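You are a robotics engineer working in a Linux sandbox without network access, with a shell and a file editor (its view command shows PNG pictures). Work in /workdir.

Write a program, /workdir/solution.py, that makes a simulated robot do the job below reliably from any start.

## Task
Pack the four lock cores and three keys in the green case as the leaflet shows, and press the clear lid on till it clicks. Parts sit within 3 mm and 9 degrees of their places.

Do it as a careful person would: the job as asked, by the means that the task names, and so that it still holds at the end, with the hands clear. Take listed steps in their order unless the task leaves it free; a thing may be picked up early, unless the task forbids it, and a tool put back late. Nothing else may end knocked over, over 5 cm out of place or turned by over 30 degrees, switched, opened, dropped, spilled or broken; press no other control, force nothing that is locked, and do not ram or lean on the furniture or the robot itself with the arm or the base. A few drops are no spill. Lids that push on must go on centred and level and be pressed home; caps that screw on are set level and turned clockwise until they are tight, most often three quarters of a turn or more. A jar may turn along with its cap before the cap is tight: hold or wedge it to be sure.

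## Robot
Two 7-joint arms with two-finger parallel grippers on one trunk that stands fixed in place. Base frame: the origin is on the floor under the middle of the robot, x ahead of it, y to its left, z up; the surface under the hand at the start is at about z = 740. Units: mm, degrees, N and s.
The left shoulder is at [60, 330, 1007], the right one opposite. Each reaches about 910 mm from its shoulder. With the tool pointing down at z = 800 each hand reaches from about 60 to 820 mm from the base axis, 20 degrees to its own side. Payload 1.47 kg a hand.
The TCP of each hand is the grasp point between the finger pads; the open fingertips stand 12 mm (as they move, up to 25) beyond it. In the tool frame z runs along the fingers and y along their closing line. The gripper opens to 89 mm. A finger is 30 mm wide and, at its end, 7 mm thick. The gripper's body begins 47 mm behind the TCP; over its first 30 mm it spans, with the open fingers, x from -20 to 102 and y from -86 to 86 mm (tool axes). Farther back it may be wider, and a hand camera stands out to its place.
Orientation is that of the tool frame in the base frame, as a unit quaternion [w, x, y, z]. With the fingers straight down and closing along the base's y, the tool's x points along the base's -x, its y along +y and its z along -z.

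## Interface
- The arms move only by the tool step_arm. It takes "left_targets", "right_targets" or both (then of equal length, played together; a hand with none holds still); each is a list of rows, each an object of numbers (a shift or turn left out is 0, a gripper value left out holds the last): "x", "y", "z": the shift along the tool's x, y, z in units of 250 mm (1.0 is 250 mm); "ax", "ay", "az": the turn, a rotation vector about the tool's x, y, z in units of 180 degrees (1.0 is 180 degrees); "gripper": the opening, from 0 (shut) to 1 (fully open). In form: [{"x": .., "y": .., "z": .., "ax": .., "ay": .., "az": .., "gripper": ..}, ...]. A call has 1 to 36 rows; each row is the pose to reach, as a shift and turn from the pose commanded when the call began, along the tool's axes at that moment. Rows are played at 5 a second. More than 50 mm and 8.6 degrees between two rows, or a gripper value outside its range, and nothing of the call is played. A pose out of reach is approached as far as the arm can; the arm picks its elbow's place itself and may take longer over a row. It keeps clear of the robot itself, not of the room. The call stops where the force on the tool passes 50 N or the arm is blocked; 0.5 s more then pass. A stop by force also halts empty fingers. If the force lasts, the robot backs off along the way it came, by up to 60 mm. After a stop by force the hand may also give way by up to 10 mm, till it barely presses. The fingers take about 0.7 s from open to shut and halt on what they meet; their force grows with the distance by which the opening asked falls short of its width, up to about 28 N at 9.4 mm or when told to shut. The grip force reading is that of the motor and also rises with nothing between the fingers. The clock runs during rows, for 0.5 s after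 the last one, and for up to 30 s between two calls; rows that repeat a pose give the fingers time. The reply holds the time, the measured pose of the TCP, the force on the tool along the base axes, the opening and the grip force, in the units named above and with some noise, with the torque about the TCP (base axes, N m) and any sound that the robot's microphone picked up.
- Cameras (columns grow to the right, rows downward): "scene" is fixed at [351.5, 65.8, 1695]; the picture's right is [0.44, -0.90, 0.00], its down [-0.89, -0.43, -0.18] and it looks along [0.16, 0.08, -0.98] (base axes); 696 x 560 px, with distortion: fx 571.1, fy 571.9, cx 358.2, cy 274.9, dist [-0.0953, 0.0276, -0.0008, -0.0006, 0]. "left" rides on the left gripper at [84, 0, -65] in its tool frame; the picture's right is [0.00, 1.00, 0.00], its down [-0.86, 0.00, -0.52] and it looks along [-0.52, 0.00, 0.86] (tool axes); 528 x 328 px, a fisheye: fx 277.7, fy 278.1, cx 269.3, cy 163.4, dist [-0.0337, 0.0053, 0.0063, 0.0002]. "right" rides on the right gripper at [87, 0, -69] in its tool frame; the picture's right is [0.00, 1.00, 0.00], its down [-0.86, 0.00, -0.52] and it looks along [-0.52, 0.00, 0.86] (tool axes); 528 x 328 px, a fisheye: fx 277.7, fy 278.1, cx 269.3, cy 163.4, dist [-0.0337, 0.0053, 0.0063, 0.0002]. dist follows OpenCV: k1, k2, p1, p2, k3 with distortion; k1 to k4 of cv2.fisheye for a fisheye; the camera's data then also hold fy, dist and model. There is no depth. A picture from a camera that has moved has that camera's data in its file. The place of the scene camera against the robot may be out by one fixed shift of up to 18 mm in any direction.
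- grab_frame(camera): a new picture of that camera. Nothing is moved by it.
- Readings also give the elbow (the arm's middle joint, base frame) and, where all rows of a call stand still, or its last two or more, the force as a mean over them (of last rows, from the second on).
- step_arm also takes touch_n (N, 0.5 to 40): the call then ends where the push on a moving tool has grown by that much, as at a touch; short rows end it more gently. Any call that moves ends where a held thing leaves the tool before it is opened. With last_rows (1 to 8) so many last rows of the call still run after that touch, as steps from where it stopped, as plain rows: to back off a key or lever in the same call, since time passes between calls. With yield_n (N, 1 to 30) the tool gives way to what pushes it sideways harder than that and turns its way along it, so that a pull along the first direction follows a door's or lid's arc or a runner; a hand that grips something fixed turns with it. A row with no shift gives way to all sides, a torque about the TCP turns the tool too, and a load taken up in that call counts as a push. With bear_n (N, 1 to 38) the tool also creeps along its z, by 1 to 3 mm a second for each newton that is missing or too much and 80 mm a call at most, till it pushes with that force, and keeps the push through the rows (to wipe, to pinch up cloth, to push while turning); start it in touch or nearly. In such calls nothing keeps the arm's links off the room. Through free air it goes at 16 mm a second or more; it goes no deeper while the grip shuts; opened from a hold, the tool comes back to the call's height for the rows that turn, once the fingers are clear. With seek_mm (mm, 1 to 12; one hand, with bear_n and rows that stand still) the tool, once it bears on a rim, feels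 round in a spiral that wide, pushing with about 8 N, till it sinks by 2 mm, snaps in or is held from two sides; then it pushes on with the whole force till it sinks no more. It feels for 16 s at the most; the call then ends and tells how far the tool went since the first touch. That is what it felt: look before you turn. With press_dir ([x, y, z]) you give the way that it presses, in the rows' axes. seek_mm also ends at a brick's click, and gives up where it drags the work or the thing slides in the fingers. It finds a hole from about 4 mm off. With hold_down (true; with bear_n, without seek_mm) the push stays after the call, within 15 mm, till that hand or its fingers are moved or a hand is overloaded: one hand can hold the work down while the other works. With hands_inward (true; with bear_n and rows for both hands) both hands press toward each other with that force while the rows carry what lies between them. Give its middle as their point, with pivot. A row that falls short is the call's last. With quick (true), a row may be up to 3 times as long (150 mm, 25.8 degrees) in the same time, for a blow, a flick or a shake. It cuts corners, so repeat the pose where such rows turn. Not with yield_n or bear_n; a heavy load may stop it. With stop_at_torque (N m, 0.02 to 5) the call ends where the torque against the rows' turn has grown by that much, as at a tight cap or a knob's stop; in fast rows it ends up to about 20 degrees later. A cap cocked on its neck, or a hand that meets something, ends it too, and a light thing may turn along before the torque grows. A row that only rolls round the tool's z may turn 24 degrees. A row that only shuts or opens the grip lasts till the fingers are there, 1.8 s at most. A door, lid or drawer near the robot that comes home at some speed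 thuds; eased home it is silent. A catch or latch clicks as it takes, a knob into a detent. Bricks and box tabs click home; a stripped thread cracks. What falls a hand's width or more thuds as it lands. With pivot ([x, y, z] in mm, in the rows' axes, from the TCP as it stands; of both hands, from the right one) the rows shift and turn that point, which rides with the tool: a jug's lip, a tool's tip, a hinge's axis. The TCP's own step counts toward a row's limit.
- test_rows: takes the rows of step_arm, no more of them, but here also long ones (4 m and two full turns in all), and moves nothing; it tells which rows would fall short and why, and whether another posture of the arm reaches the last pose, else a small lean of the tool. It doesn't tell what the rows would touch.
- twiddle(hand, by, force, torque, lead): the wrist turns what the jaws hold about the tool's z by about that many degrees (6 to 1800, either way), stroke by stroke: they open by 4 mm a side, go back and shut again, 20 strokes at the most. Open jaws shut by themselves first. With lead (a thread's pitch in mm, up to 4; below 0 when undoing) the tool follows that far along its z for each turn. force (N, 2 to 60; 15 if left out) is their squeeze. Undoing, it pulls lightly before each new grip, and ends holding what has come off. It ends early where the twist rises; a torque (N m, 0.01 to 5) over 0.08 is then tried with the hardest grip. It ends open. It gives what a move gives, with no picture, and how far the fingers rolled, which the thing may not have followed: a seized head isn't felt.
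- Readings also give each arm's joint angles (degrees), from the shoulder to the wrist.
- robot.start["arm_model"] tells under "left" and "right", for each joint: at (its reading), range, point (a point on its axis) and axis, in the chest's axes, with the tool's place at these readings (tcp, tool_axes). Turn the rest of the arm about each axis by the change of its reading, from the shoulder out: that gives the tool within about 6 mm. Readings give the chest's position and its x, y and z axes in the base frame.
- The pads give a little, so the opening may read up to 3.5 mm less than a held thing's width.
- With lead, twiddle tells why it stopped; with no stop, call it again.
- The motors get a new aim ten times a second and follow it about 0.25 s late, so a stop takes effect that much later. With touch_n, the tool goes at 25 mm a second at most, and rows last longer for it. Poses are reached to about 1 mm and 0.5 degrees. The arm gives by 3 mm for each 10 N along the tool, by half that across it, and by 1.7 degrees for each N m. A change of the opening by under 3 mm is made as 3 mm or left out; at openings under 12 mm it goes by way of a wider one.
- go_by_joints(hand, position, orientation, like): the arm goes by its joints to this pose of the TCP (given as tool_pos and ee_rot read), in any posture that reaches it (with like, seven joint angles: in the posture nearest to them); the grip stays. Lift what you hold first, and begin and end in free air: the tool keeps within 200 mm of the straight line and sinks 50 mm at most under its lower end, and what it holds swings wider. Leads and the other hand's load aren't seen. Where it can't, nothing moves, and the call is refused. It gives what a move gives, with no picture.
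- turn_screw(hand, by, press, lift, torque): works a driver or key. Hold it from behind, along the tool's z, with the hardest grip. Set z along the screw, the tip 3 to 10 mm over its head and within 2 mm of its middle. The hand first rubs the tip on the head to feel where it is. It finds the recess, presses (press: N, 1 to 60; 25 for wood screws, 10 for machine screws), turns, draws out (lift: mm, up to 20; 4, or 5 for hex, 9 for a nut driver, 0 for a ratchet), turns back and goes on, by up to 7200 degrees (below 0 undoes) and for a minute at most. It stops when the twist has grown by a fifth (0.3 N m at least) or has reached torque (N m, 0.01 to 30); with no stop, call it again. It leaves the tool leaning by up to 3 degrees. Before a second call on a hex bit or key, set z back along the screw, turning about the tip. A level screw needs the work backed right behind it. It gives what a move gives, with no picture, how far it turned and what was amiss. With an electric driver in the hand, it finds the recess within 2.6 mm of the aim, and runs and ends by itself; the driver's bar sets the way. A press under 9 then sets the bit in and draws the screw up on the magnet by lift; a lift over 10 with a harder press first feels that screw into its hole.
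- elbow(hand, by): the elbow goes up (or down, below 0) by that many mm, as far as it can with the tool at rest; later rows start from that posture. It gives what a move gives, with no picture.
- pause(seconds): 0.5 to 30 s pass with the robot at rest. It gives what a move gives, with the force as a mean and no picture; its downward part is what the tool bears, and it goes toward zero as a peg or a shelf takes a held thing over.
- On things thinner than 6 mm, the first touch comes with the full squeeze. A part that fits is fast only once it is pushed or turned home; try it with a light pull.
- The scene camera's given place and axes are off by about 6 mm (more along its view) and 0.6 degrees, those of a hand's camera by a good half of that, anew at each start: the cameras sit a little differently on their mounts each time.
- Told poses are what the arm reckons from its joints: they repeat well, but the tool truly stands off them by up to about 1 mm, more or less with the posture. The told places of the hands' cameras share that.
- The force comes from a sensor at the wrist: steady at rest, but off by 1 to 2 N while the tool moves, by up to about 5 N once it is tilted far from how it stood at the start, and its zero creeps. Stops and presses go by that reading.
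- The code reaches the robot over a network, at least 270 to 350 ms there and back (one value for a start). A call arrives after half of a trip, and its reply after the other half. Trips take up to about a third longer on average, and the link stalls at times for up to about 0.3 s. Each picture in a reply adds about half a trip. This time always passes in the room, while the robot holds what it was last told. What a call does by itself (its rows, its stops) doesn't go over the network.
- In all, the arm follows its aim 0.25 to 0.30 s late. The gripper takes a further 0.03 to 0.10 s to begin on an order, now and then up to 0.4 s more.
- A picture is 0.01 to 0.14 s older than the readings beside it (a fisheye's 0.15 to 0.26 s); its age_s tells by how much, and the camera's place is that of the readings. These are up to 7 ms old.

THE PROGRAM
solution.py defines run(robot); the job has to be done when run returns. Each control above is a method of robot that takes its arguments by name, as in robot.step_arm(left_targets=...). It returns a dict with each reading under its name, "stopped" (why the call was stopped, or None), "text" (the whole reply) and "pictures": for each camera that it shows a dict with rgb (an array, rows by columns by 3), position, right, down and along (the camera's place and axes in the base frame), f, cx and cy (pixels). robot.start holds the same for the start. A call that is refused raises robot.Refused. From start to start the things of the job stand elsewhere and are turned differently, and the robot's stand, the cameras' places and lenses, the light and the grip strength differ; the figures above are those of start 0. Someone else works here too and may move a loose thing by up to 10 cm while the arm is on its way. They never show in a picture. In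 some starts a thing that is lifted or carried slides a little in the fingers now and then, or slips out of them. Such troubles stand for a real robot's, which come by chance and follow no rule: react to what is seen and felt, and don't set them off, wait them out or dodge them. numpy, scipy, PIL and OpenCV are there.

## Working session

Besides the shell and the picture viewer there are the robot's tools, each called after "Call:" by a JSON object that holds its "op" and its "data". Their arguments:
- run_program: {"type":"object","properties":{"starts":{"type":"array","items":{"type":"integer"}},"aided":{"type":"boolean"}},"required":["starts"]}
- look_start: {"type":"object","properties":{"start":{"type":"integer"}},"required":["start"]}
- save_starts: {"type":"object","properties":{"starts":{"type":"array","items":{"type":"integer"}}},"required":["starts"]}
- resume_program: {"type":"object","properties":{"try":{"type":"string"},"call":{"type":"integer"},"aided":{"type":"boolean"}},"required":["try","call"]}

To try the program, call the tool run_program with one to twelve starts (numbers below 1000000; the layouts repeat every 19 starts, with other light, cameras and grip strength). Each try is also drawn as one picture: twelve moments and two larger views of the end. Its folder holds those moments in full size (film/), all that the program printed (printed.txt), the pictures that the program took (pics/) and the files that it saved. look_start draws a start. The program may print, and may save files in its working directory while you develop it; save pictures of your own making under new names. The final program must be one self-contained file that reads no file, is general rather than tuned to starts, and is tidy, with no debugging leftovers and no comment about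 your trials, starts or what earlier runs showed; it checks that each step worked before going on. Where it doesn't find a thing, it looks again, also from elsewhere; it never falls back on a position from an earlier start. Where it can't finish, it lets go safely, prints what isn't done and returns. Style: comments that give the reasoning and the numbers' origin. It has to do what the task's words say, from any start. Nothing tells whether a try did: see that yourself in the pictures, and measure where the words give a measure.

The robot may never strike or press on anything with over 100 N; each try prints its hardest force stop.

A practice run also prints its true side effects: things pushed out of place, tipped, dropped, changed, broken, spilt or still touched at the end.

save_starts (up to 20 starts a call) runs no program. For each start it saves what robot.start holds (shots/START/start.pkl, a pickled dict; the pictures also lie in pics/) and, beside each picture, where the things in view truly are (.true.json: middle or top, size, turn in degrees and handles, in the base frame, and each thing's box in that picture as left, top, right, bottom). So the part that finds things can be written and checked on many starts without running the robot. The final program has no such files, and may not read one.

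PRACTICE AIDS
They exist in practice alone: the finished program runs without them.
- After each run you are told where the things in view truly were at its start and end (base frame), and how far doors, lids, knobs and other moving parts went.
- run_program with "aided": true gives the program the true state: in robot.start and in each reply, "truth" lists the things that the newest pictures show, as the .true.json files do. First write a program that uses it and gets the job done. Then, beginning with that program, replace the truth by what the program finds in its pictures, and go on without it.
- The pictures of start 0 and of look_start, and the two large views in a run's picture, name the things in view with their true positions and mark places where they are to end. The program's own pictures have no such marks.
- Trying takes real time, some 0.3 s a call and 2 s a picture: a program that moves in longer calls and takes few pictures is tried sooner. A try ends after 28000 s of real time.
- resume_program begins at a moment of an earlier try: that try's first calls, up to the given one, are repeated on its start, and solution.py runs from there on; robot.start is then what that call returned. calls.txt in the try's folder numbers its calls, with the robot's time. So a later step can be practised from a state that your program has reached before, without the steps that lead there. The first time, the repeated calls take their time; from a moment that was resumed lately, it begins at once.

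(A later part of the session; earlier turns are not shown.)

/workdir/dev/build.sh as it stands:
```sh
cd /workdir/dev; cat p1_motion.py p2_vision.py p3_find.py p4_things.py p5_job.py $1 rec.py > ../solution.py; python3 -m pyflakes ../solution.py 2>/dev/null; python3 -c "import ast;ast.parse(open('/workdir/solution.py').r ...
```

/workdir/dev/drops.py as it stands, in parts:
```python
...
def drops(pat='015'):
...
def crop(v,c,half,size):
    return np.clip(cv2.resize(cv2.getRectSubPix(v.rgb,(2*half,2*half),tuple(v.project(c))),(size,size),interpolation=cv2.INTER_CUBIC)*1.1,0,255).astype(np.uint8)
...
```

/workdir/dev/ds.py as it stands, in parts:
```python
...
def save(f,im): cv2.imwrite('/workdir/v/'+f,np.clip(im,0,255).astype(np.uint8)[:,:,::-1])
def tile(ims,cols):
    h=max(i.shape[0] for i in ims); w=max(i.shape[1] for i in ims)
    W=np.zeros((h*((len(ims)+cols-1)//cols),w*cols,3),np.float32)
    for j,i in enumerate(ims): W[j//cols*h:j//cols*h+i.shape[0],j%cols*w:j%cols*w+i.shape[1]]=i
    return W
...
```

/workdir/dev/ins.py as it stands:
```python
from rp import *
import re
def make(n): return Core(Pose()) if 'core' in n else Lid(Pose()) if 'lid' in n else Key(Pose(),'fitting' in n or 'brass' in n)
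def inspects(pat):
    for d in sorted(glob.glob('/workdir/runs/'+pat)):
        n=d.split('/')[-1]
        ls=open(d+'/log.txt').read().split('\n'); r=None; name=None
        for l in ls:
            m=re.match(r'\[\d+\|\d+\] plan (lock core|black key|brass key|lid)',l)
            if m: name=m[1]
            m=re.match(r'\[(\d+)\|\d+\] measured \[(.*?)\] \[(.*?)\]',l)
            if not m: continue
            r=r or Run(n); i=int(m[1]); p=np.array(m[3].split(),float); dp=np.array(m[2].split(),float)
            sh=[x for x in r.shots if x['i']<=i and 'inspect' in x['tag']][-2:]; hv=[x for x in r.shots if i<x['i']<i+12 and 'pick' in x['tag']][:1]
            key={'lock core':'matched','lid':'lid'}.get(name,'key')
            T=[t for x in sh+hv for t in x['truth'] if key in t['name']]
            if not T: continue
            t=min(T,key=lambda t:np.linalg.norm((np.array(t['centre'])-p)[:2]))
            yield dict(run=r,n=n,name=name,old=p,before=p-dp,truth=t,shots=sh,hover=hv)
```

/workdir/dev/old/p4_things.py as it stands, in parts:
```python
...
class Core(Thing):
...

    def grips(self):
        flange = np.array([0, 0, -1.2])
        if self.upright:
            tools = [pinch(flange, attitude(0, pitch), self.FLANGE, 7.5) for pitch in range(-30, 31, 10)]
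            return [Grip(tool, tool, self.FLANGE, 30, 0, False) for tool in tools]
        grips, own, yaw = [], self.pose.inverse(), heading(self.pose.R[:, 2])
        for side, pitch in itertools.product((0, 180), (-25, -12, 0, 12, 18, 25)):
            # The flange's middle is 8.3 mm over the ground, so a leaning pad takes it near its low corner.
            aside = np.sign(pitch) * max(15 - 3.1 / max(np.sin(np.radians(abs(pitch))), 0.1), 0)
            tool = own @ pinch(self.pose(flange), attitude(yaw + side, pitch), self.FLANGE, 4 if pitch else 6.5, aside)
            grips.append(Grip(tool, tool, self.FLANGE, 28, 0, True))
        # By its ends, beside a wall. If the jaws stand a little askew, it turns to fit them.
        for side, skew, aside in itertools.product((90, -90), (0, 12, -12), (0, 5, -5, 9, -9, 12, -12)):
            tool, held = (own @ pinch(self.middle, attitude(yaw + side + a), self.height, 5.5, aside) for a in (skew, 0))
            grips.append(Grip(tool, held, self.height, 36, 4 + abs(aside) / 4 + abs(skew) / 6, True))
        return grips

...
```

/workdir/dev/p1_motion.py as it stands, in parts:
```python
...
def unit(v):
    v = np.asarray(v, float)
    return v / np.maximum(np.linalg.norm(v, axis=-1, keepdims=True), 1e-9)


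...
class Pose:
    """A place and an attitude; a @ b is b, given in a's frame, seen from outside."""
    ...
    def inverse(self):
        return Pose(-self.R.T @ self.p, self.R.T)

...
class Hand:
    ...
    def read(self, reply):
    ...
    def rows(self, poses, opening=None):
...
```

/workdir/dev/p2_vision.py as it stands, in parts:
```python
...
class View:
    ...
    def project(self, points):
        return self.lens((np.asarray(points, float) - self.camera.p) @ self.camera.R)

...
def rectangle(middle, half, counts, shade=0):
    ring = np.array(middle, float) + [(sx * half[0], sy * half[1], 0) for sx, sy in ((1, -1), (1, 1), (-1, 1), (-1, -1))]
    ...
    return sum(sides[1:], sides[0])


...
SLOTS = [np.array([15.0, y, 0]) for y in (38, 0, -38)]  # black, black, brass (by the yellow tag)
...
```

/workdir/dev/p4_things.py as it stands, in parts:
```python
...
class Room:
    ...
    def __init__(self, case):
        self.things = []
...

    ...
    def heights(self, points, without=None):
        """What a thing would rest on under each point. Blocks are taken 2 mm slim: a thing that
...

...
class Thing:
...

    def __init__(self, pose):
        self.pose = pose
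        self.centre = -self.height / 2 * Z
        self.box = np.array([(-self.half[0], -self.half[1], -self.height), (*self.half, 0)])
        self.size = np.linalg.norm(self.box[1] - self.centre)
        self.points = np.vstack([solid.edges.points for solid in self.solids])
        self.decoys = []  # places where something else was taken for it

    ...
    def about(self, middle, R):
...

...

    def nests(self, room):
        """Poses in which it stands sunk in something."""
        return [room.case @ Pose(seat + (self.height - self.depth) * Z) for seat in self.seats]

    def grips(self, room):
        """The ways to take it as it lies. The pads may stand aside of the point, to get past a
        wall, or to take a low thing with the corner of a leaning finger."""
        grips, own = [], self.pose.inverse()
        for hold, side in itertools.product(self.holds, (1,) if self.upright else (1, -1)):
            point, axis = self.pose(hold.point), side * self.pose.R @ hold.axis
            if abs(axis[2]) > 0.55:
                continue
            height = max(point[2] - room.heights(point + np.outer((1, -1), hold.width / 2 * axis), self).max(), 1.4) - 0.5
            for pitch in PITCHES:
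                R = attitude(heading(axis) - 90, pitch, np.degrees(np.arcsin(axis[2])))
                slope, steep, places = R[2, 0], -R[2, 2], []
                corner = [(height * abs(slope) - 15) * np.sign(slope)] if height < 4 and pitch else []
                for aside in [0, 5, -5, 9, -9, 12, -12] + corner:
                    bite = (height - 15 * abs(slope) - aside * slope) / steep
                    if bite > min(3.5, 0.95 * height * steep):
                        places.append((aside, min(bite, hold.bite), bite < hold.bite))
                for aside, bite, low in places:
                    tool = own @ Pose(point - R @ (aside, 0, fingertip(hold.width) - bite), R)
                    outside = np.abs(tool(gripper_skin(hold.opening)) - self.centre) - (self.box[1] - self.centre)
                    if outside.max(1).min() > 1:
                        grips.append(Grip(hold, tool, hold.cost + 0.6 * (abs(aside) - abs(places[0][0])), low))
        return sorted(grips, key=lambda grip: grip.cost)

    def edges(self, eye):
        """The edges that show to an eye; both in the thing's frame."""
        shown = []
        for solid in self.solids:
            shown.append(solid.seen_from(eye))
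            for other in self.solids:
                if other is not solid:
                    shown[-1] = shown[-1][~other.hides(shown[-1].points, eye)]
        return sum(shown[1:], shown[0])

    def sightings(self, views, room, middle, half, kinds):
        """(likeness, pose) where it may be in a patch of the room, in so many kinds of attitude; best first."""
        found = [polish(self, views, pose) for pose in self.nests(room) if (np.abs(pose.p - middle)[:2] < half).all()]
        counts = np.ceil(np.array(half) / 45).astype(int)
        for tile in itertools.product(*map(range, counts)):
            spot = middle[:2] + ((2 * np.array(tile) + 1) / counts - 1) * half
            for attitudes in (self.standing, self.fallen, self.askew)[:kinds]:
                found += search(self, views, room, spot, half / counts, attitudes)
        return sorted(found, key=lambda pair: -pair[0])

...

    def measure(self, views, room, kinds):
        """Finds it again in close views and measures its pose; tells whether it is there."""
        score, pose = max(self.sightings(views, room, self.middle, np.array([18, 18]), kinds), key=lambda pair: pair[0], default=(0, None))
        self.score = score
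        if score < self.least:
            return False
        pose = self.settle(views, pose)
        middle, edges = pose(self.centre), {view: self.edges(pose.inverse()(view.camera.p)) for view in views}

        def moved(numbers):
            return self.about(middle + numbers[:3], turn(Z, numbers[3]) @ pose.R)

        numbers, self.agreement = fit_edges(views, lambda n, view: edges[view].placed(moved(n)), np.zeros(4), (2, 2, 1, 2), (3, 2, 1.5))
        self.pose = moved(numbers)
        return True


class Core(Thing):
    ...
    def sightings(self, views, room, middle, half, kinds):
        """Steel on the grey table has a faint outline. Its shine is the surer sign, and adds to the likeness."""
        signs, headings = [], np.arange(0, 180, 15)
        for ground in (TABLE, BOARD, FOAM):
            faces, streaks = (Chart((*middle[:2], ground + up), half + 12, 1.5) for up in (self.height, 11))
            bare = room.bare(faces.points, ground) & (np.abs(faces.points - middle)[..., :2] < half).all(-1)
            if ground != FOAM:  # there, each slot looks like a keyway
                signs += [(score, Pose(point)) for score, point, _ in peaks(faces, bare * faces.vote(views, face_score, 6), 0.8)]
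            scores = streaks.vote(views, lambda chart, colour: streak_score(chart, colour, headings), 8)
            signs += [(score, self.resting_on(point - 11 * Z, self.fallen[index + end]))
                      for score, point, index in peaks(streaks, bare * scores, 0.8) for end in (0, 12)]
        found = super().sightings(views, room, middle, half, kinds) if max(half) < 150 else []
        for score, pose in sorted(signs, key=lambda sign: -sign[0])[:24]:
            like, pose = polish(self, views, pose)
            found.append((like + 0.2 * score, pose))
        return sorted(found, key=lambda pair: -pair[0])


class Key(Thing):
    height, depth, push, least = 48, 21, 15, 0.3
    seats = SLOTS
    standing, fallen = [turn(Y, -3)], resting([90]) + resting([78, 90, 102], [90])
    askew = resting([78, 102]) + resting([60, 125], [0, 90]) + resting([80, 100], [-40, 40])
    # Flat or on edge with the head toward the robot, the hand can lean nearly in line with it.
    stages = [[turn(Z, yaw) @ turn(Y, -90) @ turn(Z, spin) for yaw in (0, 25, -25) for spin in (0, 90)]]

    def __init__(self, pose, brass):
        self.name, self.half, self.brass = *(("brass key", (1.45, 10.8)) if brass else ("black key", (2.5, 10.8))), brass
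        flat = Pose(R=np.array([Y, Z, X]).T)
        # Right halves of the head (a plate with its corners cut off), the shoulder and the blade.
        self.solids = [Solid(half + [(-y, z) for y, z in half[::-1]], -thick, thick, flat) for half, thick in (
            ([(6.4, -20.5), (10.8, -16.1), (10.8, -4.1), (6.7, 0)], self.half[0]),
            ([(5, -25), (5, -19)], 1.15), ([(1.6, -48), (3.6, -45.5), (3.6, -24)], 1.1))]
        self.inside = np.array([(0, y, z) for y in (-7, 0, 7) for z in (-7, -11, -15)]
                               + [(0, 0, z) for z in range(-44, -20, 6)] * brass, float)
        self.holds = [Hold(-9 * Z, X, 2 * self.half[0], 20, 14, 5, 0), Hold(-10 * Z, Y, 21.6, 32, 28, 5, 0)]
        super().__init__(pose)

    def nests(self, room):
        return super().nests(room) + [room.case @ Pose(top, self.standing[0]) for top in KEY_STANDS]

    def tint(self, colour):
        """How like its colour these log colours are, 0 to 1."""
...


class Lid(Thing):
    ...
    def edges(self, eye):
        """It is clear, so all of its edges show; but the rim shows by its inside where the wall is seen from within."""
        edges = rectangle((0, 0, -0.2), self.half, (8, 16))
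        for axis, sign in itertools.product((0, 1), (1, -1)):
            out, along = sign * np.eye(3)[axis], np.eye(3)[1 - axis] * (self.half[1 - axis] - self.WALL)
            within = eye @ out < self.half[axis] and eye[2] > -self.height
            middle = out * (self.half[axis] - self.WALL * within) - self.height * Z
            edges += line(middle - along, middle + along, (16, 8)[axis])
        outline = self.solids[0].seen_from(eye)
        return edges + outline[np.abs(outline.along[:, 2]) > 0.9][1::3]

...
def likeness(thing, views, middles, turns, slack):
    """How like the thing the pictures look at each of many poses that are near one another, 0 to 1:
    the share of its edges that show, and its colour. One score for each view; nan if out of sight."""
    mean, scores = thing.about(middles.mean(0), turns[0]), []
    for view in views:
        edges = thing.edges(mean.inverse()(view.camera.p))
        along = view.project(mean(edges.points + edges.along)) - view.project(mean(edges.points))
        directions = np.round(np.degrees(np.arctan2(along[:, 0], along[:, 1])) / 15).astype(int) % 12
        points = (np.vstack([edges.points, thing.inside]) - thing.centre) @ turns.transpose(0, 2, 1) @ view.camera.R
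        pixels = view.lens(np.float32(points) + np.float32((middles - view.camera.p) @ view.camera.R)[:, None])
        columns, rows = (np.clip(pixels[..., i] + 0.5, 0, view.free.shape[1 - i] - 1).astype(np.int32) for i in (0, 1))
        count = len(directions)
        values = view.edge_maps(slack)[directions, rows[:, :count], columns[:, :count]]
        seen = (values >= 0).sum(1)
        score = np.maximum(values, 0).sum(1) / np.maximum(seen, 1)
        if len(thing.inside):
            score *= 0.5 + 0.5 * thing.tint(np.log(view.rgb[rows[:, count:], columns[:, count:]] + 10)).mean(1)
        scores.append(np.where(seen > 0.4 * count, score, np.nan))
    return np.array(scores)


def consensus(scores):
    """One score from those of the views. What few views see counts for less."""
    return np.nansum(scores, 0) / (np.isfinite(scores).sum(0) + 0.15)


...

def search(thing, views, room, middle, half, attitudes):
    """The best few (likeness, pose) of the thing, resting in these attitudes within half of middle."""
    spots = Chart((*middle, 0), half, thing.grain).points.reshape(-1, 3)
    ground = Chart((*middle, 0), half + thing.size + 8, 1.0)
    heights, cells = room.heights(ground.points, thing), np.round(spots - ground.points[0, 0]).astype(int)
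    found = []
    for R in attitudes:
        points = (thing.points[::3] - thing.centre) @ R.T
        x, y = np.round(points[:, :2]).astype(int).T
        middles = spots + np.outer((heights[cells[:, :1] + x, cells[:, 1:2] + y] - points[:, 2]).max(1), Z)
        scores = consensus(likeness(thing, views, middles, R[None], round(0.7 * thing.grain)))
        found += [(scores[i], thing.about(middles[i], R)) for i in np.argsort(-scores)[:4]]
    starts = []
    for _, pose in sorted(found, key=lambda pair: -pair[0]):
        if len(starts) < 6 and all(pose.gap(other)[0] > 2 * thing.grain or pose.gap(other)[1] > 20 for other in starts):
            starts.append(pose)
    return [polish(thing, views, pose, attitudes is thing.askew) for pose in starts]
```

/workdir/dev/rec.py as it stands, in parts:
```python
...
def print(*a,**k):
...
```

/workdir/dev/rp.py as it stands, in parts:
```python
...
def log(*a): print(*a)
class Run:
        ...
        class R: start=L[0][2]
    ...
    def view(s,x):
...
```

View /workdir/v/a.png

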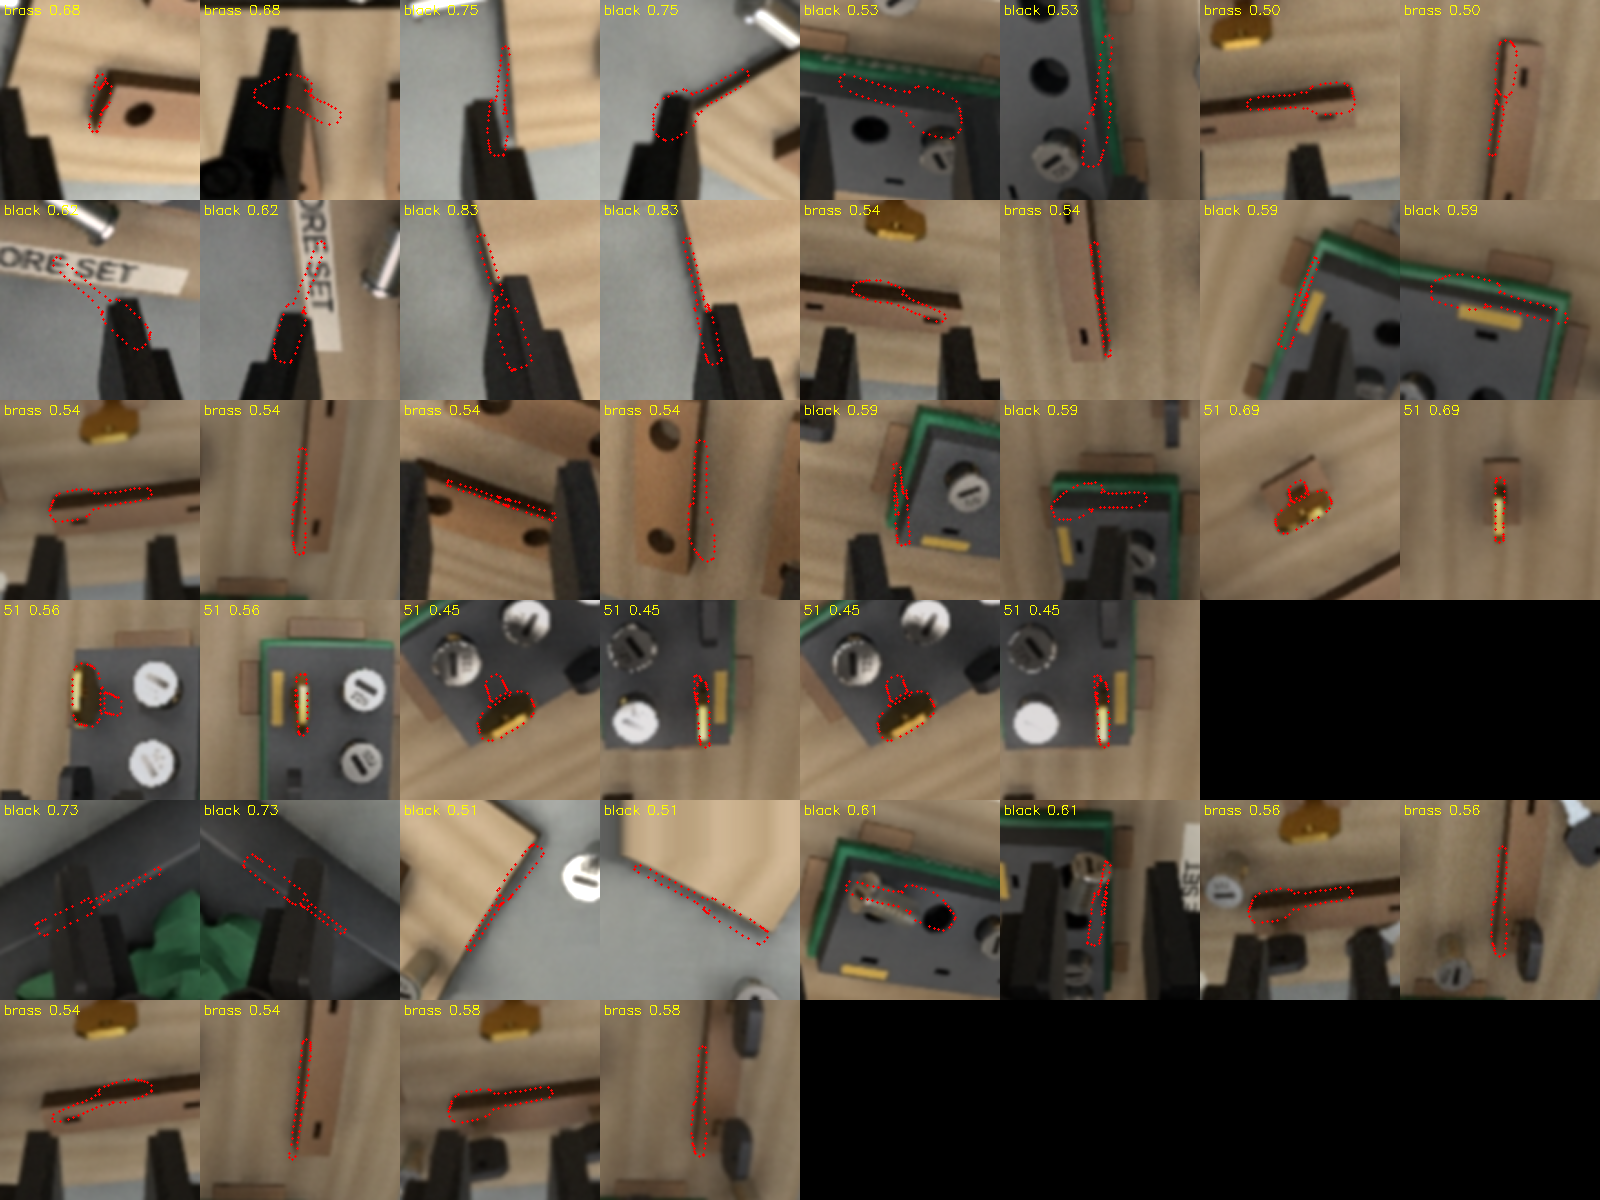

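```bash
cd /workdir/dev; python3 - <<'E'
import re
s=open('p4_things.py').read()
s=s.replace('''    def __init__(self, pose):
        self.pose = pose
        self.centre''','''    def __init__(self, room, pose):
        self.room, self.pose = room, pose
        self.centre''')
s=s.replace("def __init__(self, pose, brass):","def __init__(self, room, pose, brass):").replace("super().__init__(pose)","super().__init__(room, pose)")
s=s.replace("def nests(self, room):","def nests(self):").replace("[room.case @ Pose(seat","[self.room.case @ Pose(seat").replace("super().nests(room) + [room.case","super().nests() + [self.room.case").replace("self.nests(room)","self.nests()")
s=s.replace("def grips(self, room):","def grips(self):").replace("point[2] - room.heights","point[2] - self.room.heights")
s=s.replace("sightings(self, views, room,","sightings(self, views,").replace("sightings(views, room,","sightings(views,").replace("search(self, views, room,","search(self, views,").replace("def search(thing, views, room,","def search(thing, views,")
s=s.replace("cells = room.heights(","cells = thing.room.heights(").replace("def measure(self, views, room, kinds)","def measure(self, views, kinds)").replace("bare = room.bare","bare = self.room.bare")
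s=s.replace('''    def edges(self, eye):
        """The edges that show to an eye; both in the thing's frame."""
        shown = []
''','''    def edges(self, pose, view):
        """The edges, in its own frame, that a view shows of it at this pose."""
        shown, eye = [], pose.inverse()(view.camera.p)
''')
s=s.replace('''        return sum(shown[1:], shown[0])
''','''        edges = sum(shown[1:], shown[0])
        sunk = self.room.heights(pose.p[None], self)[0] - pose.p[2] - 1 if pose.R[2, 2] > 0.997 else -self.height - 1
        return edges[edges.points[:, 2] > min(sunk, -10)]
''')
s=s.replace('''    def edges(self, eye):
        """It is clear''','''    def edges(self, pose, view):
        """It is clear''').replace("edges = rectangle((0, 0, -0.2), self.half, (8, 16))","edges, eye = rectangle((0, 0, -0.2), self.half, (8, 16)), pose.inverse()(view.camera.p)")
s=s.replace("self.edges(pose.inverse()(view.camera.p)) for view","self.edges(pose, view) for view").replace("thing.edges(mean.inverse()(view.camera.p))","thing.edges(mean, view)")
s=s.replace('''        self.inside = np.array([(0, y, z) for y in (-7, 0, 7) for z in (-7, -11, -15)]
                               + [(0, 0, z) for z in range(-44, -20, 6)] * brass, float)
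''','').replace("    seats = SLOTS\n","    seats, inside = SLOTS, np.array([(0, y, z) for y in (-7, 0, 7) for z in (-7, -11, -15)], float)\n")
s=s.replace('''            score *= 0.5 + 0.5 * thing.tint(np.log(view.rgb[rows[:, count:], columns[:, count:]] + 10)).mean(1)
        scores.append(np.where(seen > 0.4 * count, score, np.nan))''','''            inside = rows[:, count:], columns[:, count:]
            score *= 0.5 + 0.5 * thing.tint(np.log(view.rgb[inside] + 10)).mean(1)
            seen *= view.free[inside].all(1)
        scores.append(np.where(seen > 0.6 * count, score, np.nan))''')
s=s.replace("np.isfinite(scores).sum(0) + 0.15)","np.maximum(np.isfinite(scores).sum(0), 1.5) + 0.15)").replace("/ (np.maximum(np.isfinite","/ (np.maximum(np.isfinite")
open('p4_things.py','w').write(s)
s=open('ins.py').read().replace("def make(n): return Core(Pose()) if 'core' in n else Lid(Pose()) if 'lid' in n else Key(Pose(),","def make(n,room): return Core(room,Pose()) if 'core' in n or 'matched' in n else Lid(room,Pose()) if 'lid' in n else Key(room,Pose(),")
s+='''
from drops import crop,drops
def draw(v,t,half,size,txt=''):
    c=t.middle; im=crop(v,c,half,size); px=(v.project(t.pose(t.edges(t.pose,v).points))-v.project(c)+half)*size/2/half
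    for p in px: cv2.circle(im,tuple(np.round(p).astype(int)),1,(255,0,0),-1)
    cv2.putText(im,txt,(3,14),0,.45,(255,255,0),1); return im
'''
open('ins.py','w').write(s)
E
grep -n "def consensus" -A3 p4_things.py; cat collect2.py | sed -n 1,30p
cat > t_14.py <<'E'
from ins import *
np.set_printoptions(suppress=True,linewidth=170)
D=drops(); rng=np.random.default_rng(0); out={}
for k,d in enumerate(D):
    off=np.r_[rng.uniform(-45,45,2),0]
    if abs(d['c'][2]-773)<1 and d['name']!='lid' or d['name']=='matched' and d['tilt']<3 and d['c'][2]<765 or k%2!=int(sys.argv[1]): continue
    r=d['run']; r.room.things=[]; t=make(d['name'],r.room); t0=time.time(); F=[r.view(x) for x in d['far']]
    S=t.sightings(F,d['c']+off,np.array([90,90]),2); U=[]
    for s,p in S:
        if all(np.linalg.norm(p(t.centre)-q(t.centre))>20 for _,q in U): U.append((s,p))
    t1=time.time()-t0; rank=[i for i,(s,p) in enumerate(U) if np.linalg.norm((p(t.centre)-d['c'])[:2])<15]
    t.pose=U[rank[0]][1] if rank else t.about(d['c'],np.eye(3)); t.measure([r.view(x) for x in d['near']],3); out[k]=(t.pose.p,t.pose.R)
    print(k,d['name'][:3],len(F),'rank',rank[:1],np.round([s for s,p in U[:3]],2),'%.0fs'%t1,'| %.2f'%t.score,(t.middle-d['c']).round(),int(np.degrees(np.arccos(np.clip(t.pose.R[2,2],-1,1)))),d['tilt'])
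pickle.dump(out,open('poses%s.pkl'%sys.argv[1],'wb'))
E
(python3 t_14.py 0 > o1.txt 2>&1 & python3 t_14.py 1 > o2.txt 2>&1; wait); cat o1.txt o2.txt | sort -n
```

```text
334:def consensus(scores):
335-    """One score from those of the views. What few views see counts for less."""
336-    return np.nansum(scores, 0) / (np.maximum(np.isfinite(scores).sum(0), 1.5) + 0.15)
337-


def document(job,hand,name,where,known):
    hand.set_opening(40); V=[]
    for yaw in (90,-90):
        p=job.planner.viewpoint(hand,np.r_[where[:2],BOARD],attitude(yaw,-20),190,40,lambda s:s[2]>.6)
        if p is not None: job.travel(hand,p); hand.look()
    T=[t for t in _cur[0].log[-1][2].get('truth',[]) if name in t['name'] and all(np.linalg.norm(np.array(t['centre'])-k)>4 for k in known)]
    if not T: log('DROP',name,'not seen'); return None
    t=min(T,key=lambda t:np.linalg.norm(np.array(t['centre'][:2])-where[:2])); c=np.array(t['centre'])
    log('DROP',name,t['centre'],t['yaw'],t['tilt'],'from',where.round(),'rel',(c-job.room.case.p).round())
    for yaw in (45,135,225,315):
        try: job.look_at(hand,c,attitude(yaw,-10),120 if name=='lid' else 90)
        except Trouble: pass
    log('END'); return c
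def run(robot):
    job=Job(robot); job.find_kit(); views=[]; rng=np.random.default_rng(int(robot.start['pictures']['scene']['rgb'].sum()))
    for hand in job.hands[::-1]:
        job.calibrate(hand)
        if not job.room.things: job.room.things=[Key(job.room.case@Pose(top,turn(Y,-3)),b) for top,b in KEY_STANDS]
        views+=job.sweep(hand,(0,0))
    job.take_stock(views); lids=rng.random()<.3
    for k,(name,seat) in enumerate(STEPS+STEPS[-1:]*3):
        loose=[t for t in job.room.things if t.name==name and not t.packed and t.upright]
        if not loose: continue
        try:
            if k<2 or lids and k<7: job.pack(name,seat); continue
            thing=max(loose,key=lambda t:t.pose.p[1]); job.inspect(thing,job.choose(thing,job.room.case@seat)); plan=job.choose(thing,job.room.case@seat); hand=plan.hand
            if plan is None or not plan.final: continue
            known=[np.array(t['centre']) for e in _cur[0].log[-12:] for t in e[2].get('truth',[]) if np.linalg.norm(np.array(t['centre'])-thing.middle)>9]
1 mat 2 rank [0] [0.94 0.79 0.57] 2s | 0.93 [0. 1. 0.] 84 84.0
3 bla 2 rank [0] [0.65 0.64 0.6 ] 4s | 0.73 [ 0.  1. -1.] 90 90.0
4 fit 2 rank [0] [0.87 0.74 0.64] 4s | 0.80 [-0.  1.  0.] 84 82.0
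5 lid 2 rank [0] [0.76 0.46 0.42] 2s | 0.73 [-0.  1. -0.] 90 90.0
8 bla 2 rank [0] [0.57 0.49 0.49] 3s | 0.72 [1. 1. 1.] 90 90.0
11 lid 2 rank [0] [0.76 0.58 0.49] 2s | 0.69 [ 0.  0. -1.] 90 90.0
12 mat 2 rank [0] [0.8  0.63 0.5 ] 2s | 0.84 [ 1. -1.  0.] 83 84.0
14 bla 2 rank [3] [0.63 0.6  0.49] 4s | 0.80 [ 1. -0.  1.] 90 90.0
15 lid 2 rank [0] [0.75 0.43 0.4 ] 2s | 0.69 [ 1. -1. -0.] 89 90.0
17 mat 2 rank [0] [0.82 0.42 0.37] 2s | 0.82 [-1.  1. -0.] 83 84.0
18 bla 2 rank [0] [0.63 0.5  0.47] 4s | 0.59 [-0.  1.  1.] 102 102.0
20 fit 2 rank [1] [0.75 0.65 0.61] 4s | 0.78 [-1.  1. -0.] 78 75.0
21 lid 2 rank [0] [0.54 0.49 0.49] 2s | 0.65 [-1.  0. -1.] 97 97.0
22 mat 2 rank [1] [0.65 0.57 0.57] 2s | 0.66 [-1.  2. -3.] 83 111.0
24 bla 2 rank [0] [0.53 0.47 0.43] 4s | 0.57 [-1.  2. -0.] 130 127.0
25 bla 2 rank [0] [0.69 0.65 0.6 ] 4s | 0.80 [-1.  2.  0.] 90 90.0
26 fit 2 rank [2] [0.75 0.63 0.52] 4s | 0.63 [-1.  2.  1.] 88 88.0
27 lid 2 rank [0] [0.62 0.53 0.5 ] 2s | 0.64 [-1.  3. -1.] 90 90.0
28 mat 2 rank [0] [0.93 0.93 0.93] 2s | 0.95 [ 0. -0.  1.] 84 84.0
32 lid 2 rank [0] [0.68 0.42 0.36] 2s | 0.72 [-0.  1.  1.] 0 0.0
33 lid 2 rank [0] [0.66 0.48 0.47] 2s | 0.77 [-0. -1. -0.] 0 0.0
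34 lid 2 rank [0] [0.7  0.59 0.47] 2s | 0.78 [-0. -0. -0.] 0 0.0
35 lid 2 rank [0] [0.69 0.55 0.55] 3s | 0.69 [-0. -1. -0.] 0 0.0
36 lid 2 rank [0] [0.7  0.41 0.4 ] 2s | 0.58 [-0. -0.  1.] 180 180.0
37 lid 2 rank [0] [0.55 0.53 0.53] 2s | 0.53 [-2. -0.  2.] 172 177.0
38 mat 2 rank [2] [0.93 0.93 0.86] 2s | 0.90 [-0.  1.  0.] 83 84.0
39 mat 2 rank [2] [0.88 0.87 0.85] 2s | 0.84 [-1.  1.  1.] 84 84.0
40 bla 2 rank [0] [0.6  0.56 0.48] 3s | 0.69 [-1.  0. -1.] 86 90.0
41 bla 2 rank [0] [0.72 0.63 0.6 ] 4s | 0.73 [-1.  1.  1.] 89 90.0
43 lid 2 rank [0] [0.72 0.54 0.44] 2s | 0.58 [-1.  1.  2.] 179 180.0
44 lid 2 rank [0] [0.76 0.48 0.44] 2s | 0.71 [-1.  1.  0.] 90 90.0
45 lid 2 rank [0] [0.64 0.51 0.49] 2s | 0.71 [-0.  0. -1.] 90 90.0
49 bla 2 rank [2] [0.78 0.53 0.47] 3s | 0.79 [-1. -1.  1.] 89 90.0
50 fit 2 rank [3] [0.71 0.63 0.41] 3s | 0.78 [-1. -1.  2.] 85 86.0
51 lid 2 rank [0] [0.73 0.43 0.39] 2s | 0.72 [-1. -1. -0.] 0 0.0
52 lid 2 rank [0] [0.77 0.49 0.45] 3s | 0.67 [-1. -1. -0.] 90 90.0
```

```bash
cd /workdir/dev; cat > t_15.py <<'E'
from ins import *
np.set_printoptions(suppress=True,linewidth=170)
res={}; ims=[]
for d in inspects(sys.argv[1]):
    r=d['run']; r.room.things=[]
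    if not d['hover']: continue
    t=make(d['name'],r.room); c=np.array(d['truth']['centre']); t.pose=t.about(c,np.eye(3)); V=[r.view(x) for x in d['shots']]
    t.measure(V,1); k=d['name']+('' if t.upright else ' lying'); i=d['hover'][0]['i']; H=[x for x in r.shots if i<=x['i']<=i+4 and 'pick' in x['tag']]
    if len(H)<2: continue
    row=[t.score]
    for x in H[:2]:
        v=r.view(x); ax=unit(x['tool'].R[:,0]*[1,1,0]); s=[]
        for sh in (0,12,-12,30,-30): s.append(likeness(t,[v],(t.middle+sh*ax)[None],t.pose.R[None],2)[0,0])
        row+=[s[0],np.nanmax(s[1:3]+[0]),np.nanmax(s[3:]+[0])]
        if len(res.get(k,[]))<2: ims.append(draw(v,t,150 if k=='lid' else 70,200))
    res.setdefault(k,[]).append(row)
for k,v in res.items():
    v=np.array(v); print(k,len(v),'nan',np.isnan(v).sum(0),'\n min',np.nanmin(v,0).round(2),'\n med',np.nanmedian(v,0).round(2),'\n max',np.nanmax(v,0).round(2))
save(sys.argv[2],tile(ims,8))
E
(python3 t_15.py '014*' b.png > o1.txt 2>&1 & python3 t_15.py '01[35]*' a.png > o2.txt 2>&1; wait); cat o1.txt o2.txt | grep -v -e Warn -e print
```

```text
lock core 38 nan [0 0 0 0 0 0 0] 
 min [0.35 0.57 0.46 0.1  0.65 0.39 0.21] 
 med [1.   0.92 0.55 0.28 0.89 0.67 0.49] 
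 max [1.17 0.98 0.81 0.67 0.98 0.82 0.71]
lock core lying 6 nan [0 0 0 0 1 0 0] 
 min [0.81 0.69 0.43 0.28 0.73 0.   0.56] 
 med [0.9  0.87 0.6  0.36 0.93 0.7  0.6 ] 
 max [0.99 0.96 0.71 0.4  0.99 0.78 0.66]
black key 14 nan [ 0  0  0  0 14  0  0] 
 min [0.7  0.9  0.49 0.22  nan 0.   0.11] 
 med [0.77 0.95 0.62 0.34  nan 0.   0.19] 
 max [0.82 0.99 0.75 0.59  nan 0.   0.27]
brass key 7 nan [0 0 0 0 7 0 0] 
 min [0.73 0.93 0.6  0.26  nan 0.   0.1 ] 
 med [0.77 0.96 0.65 0.32  nan 0.   0.22] 
 max [0.8  0.99 0.7  0.34  nan 0.   0.32]
lid 2 nan [0 0 0 0 0 0 0] 
 min [0.72 0.76 0.55 0.52 0.62 0.41 0.35] 
 med [0.72 0.77 0.59 0.53 0.64 0.44 0.37] 
 max [0.72 0.78 0.63 0.55 0.66 0.47 0.38]
lock core 53 nan [0 0 0 0 0 0 0] 
 min [0.78 0.8  0.44 0.11 0.8  0.53 0.24] 
 med [0.95 0.91 0.53 0.27 0.88 0.64 0.45] 
 max [1.17 0.98 0.79 0.66 0.98 0.78 0.71]
black key 24 nan [ 0  0  0  0 24  0  0] 
 min [0.68 0.9  0.49 0.2   nan 0.   0.08] 
 med [0.76 0.96 0.62 0.38  nan 0.   0.18] 
 max [0.85 0.99 0.8  0.69  nan 0.   0.29]
brass key 12 nan [ 0  0  0  0 12  0  0] 
 min [0.74 0.92 0.62 0.31  nan 0.   0.13] 
 med [0.75 0.96 0.67 0.33  nan 0.   0.21] 
 max [0.82 0.98 0.71 0.35  nan 0.   0.27]
lock core lying 2 nan [0 0 0 0 1 0 0] 
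 min [0.9  0.81 0.47 0.17 0.98 0.44 0.18] 
 med [0.9  0.87 0.52 0.27 0.98 0.57 0.44] 
 max [0.9  0.93 0.57 0.36 0.98 0.7  0.69]
lid 15 nan [0 0 0 0 0 0 0] 
 min [0.61 0.75 0.51 0.49 0.53 0.34 0.28] 
 med [0.69 0.82 0.63 0.55 0.62 0.46 0.39] 
 max [0.77 0.87 0.68 0.62 0.76 0.57 0.49]
lid lying 3 nan [0 0 0 0 0 0 0] 
 min [0.61 0.81 0.6  0.48 0.62 0.36 0.33] 
 med [0.65 0.82 0.62 0.52 0.72 0.49 0.39] 
 max [0.7  0.86 0.64 0.53 0.76 0.51 0.41]
```

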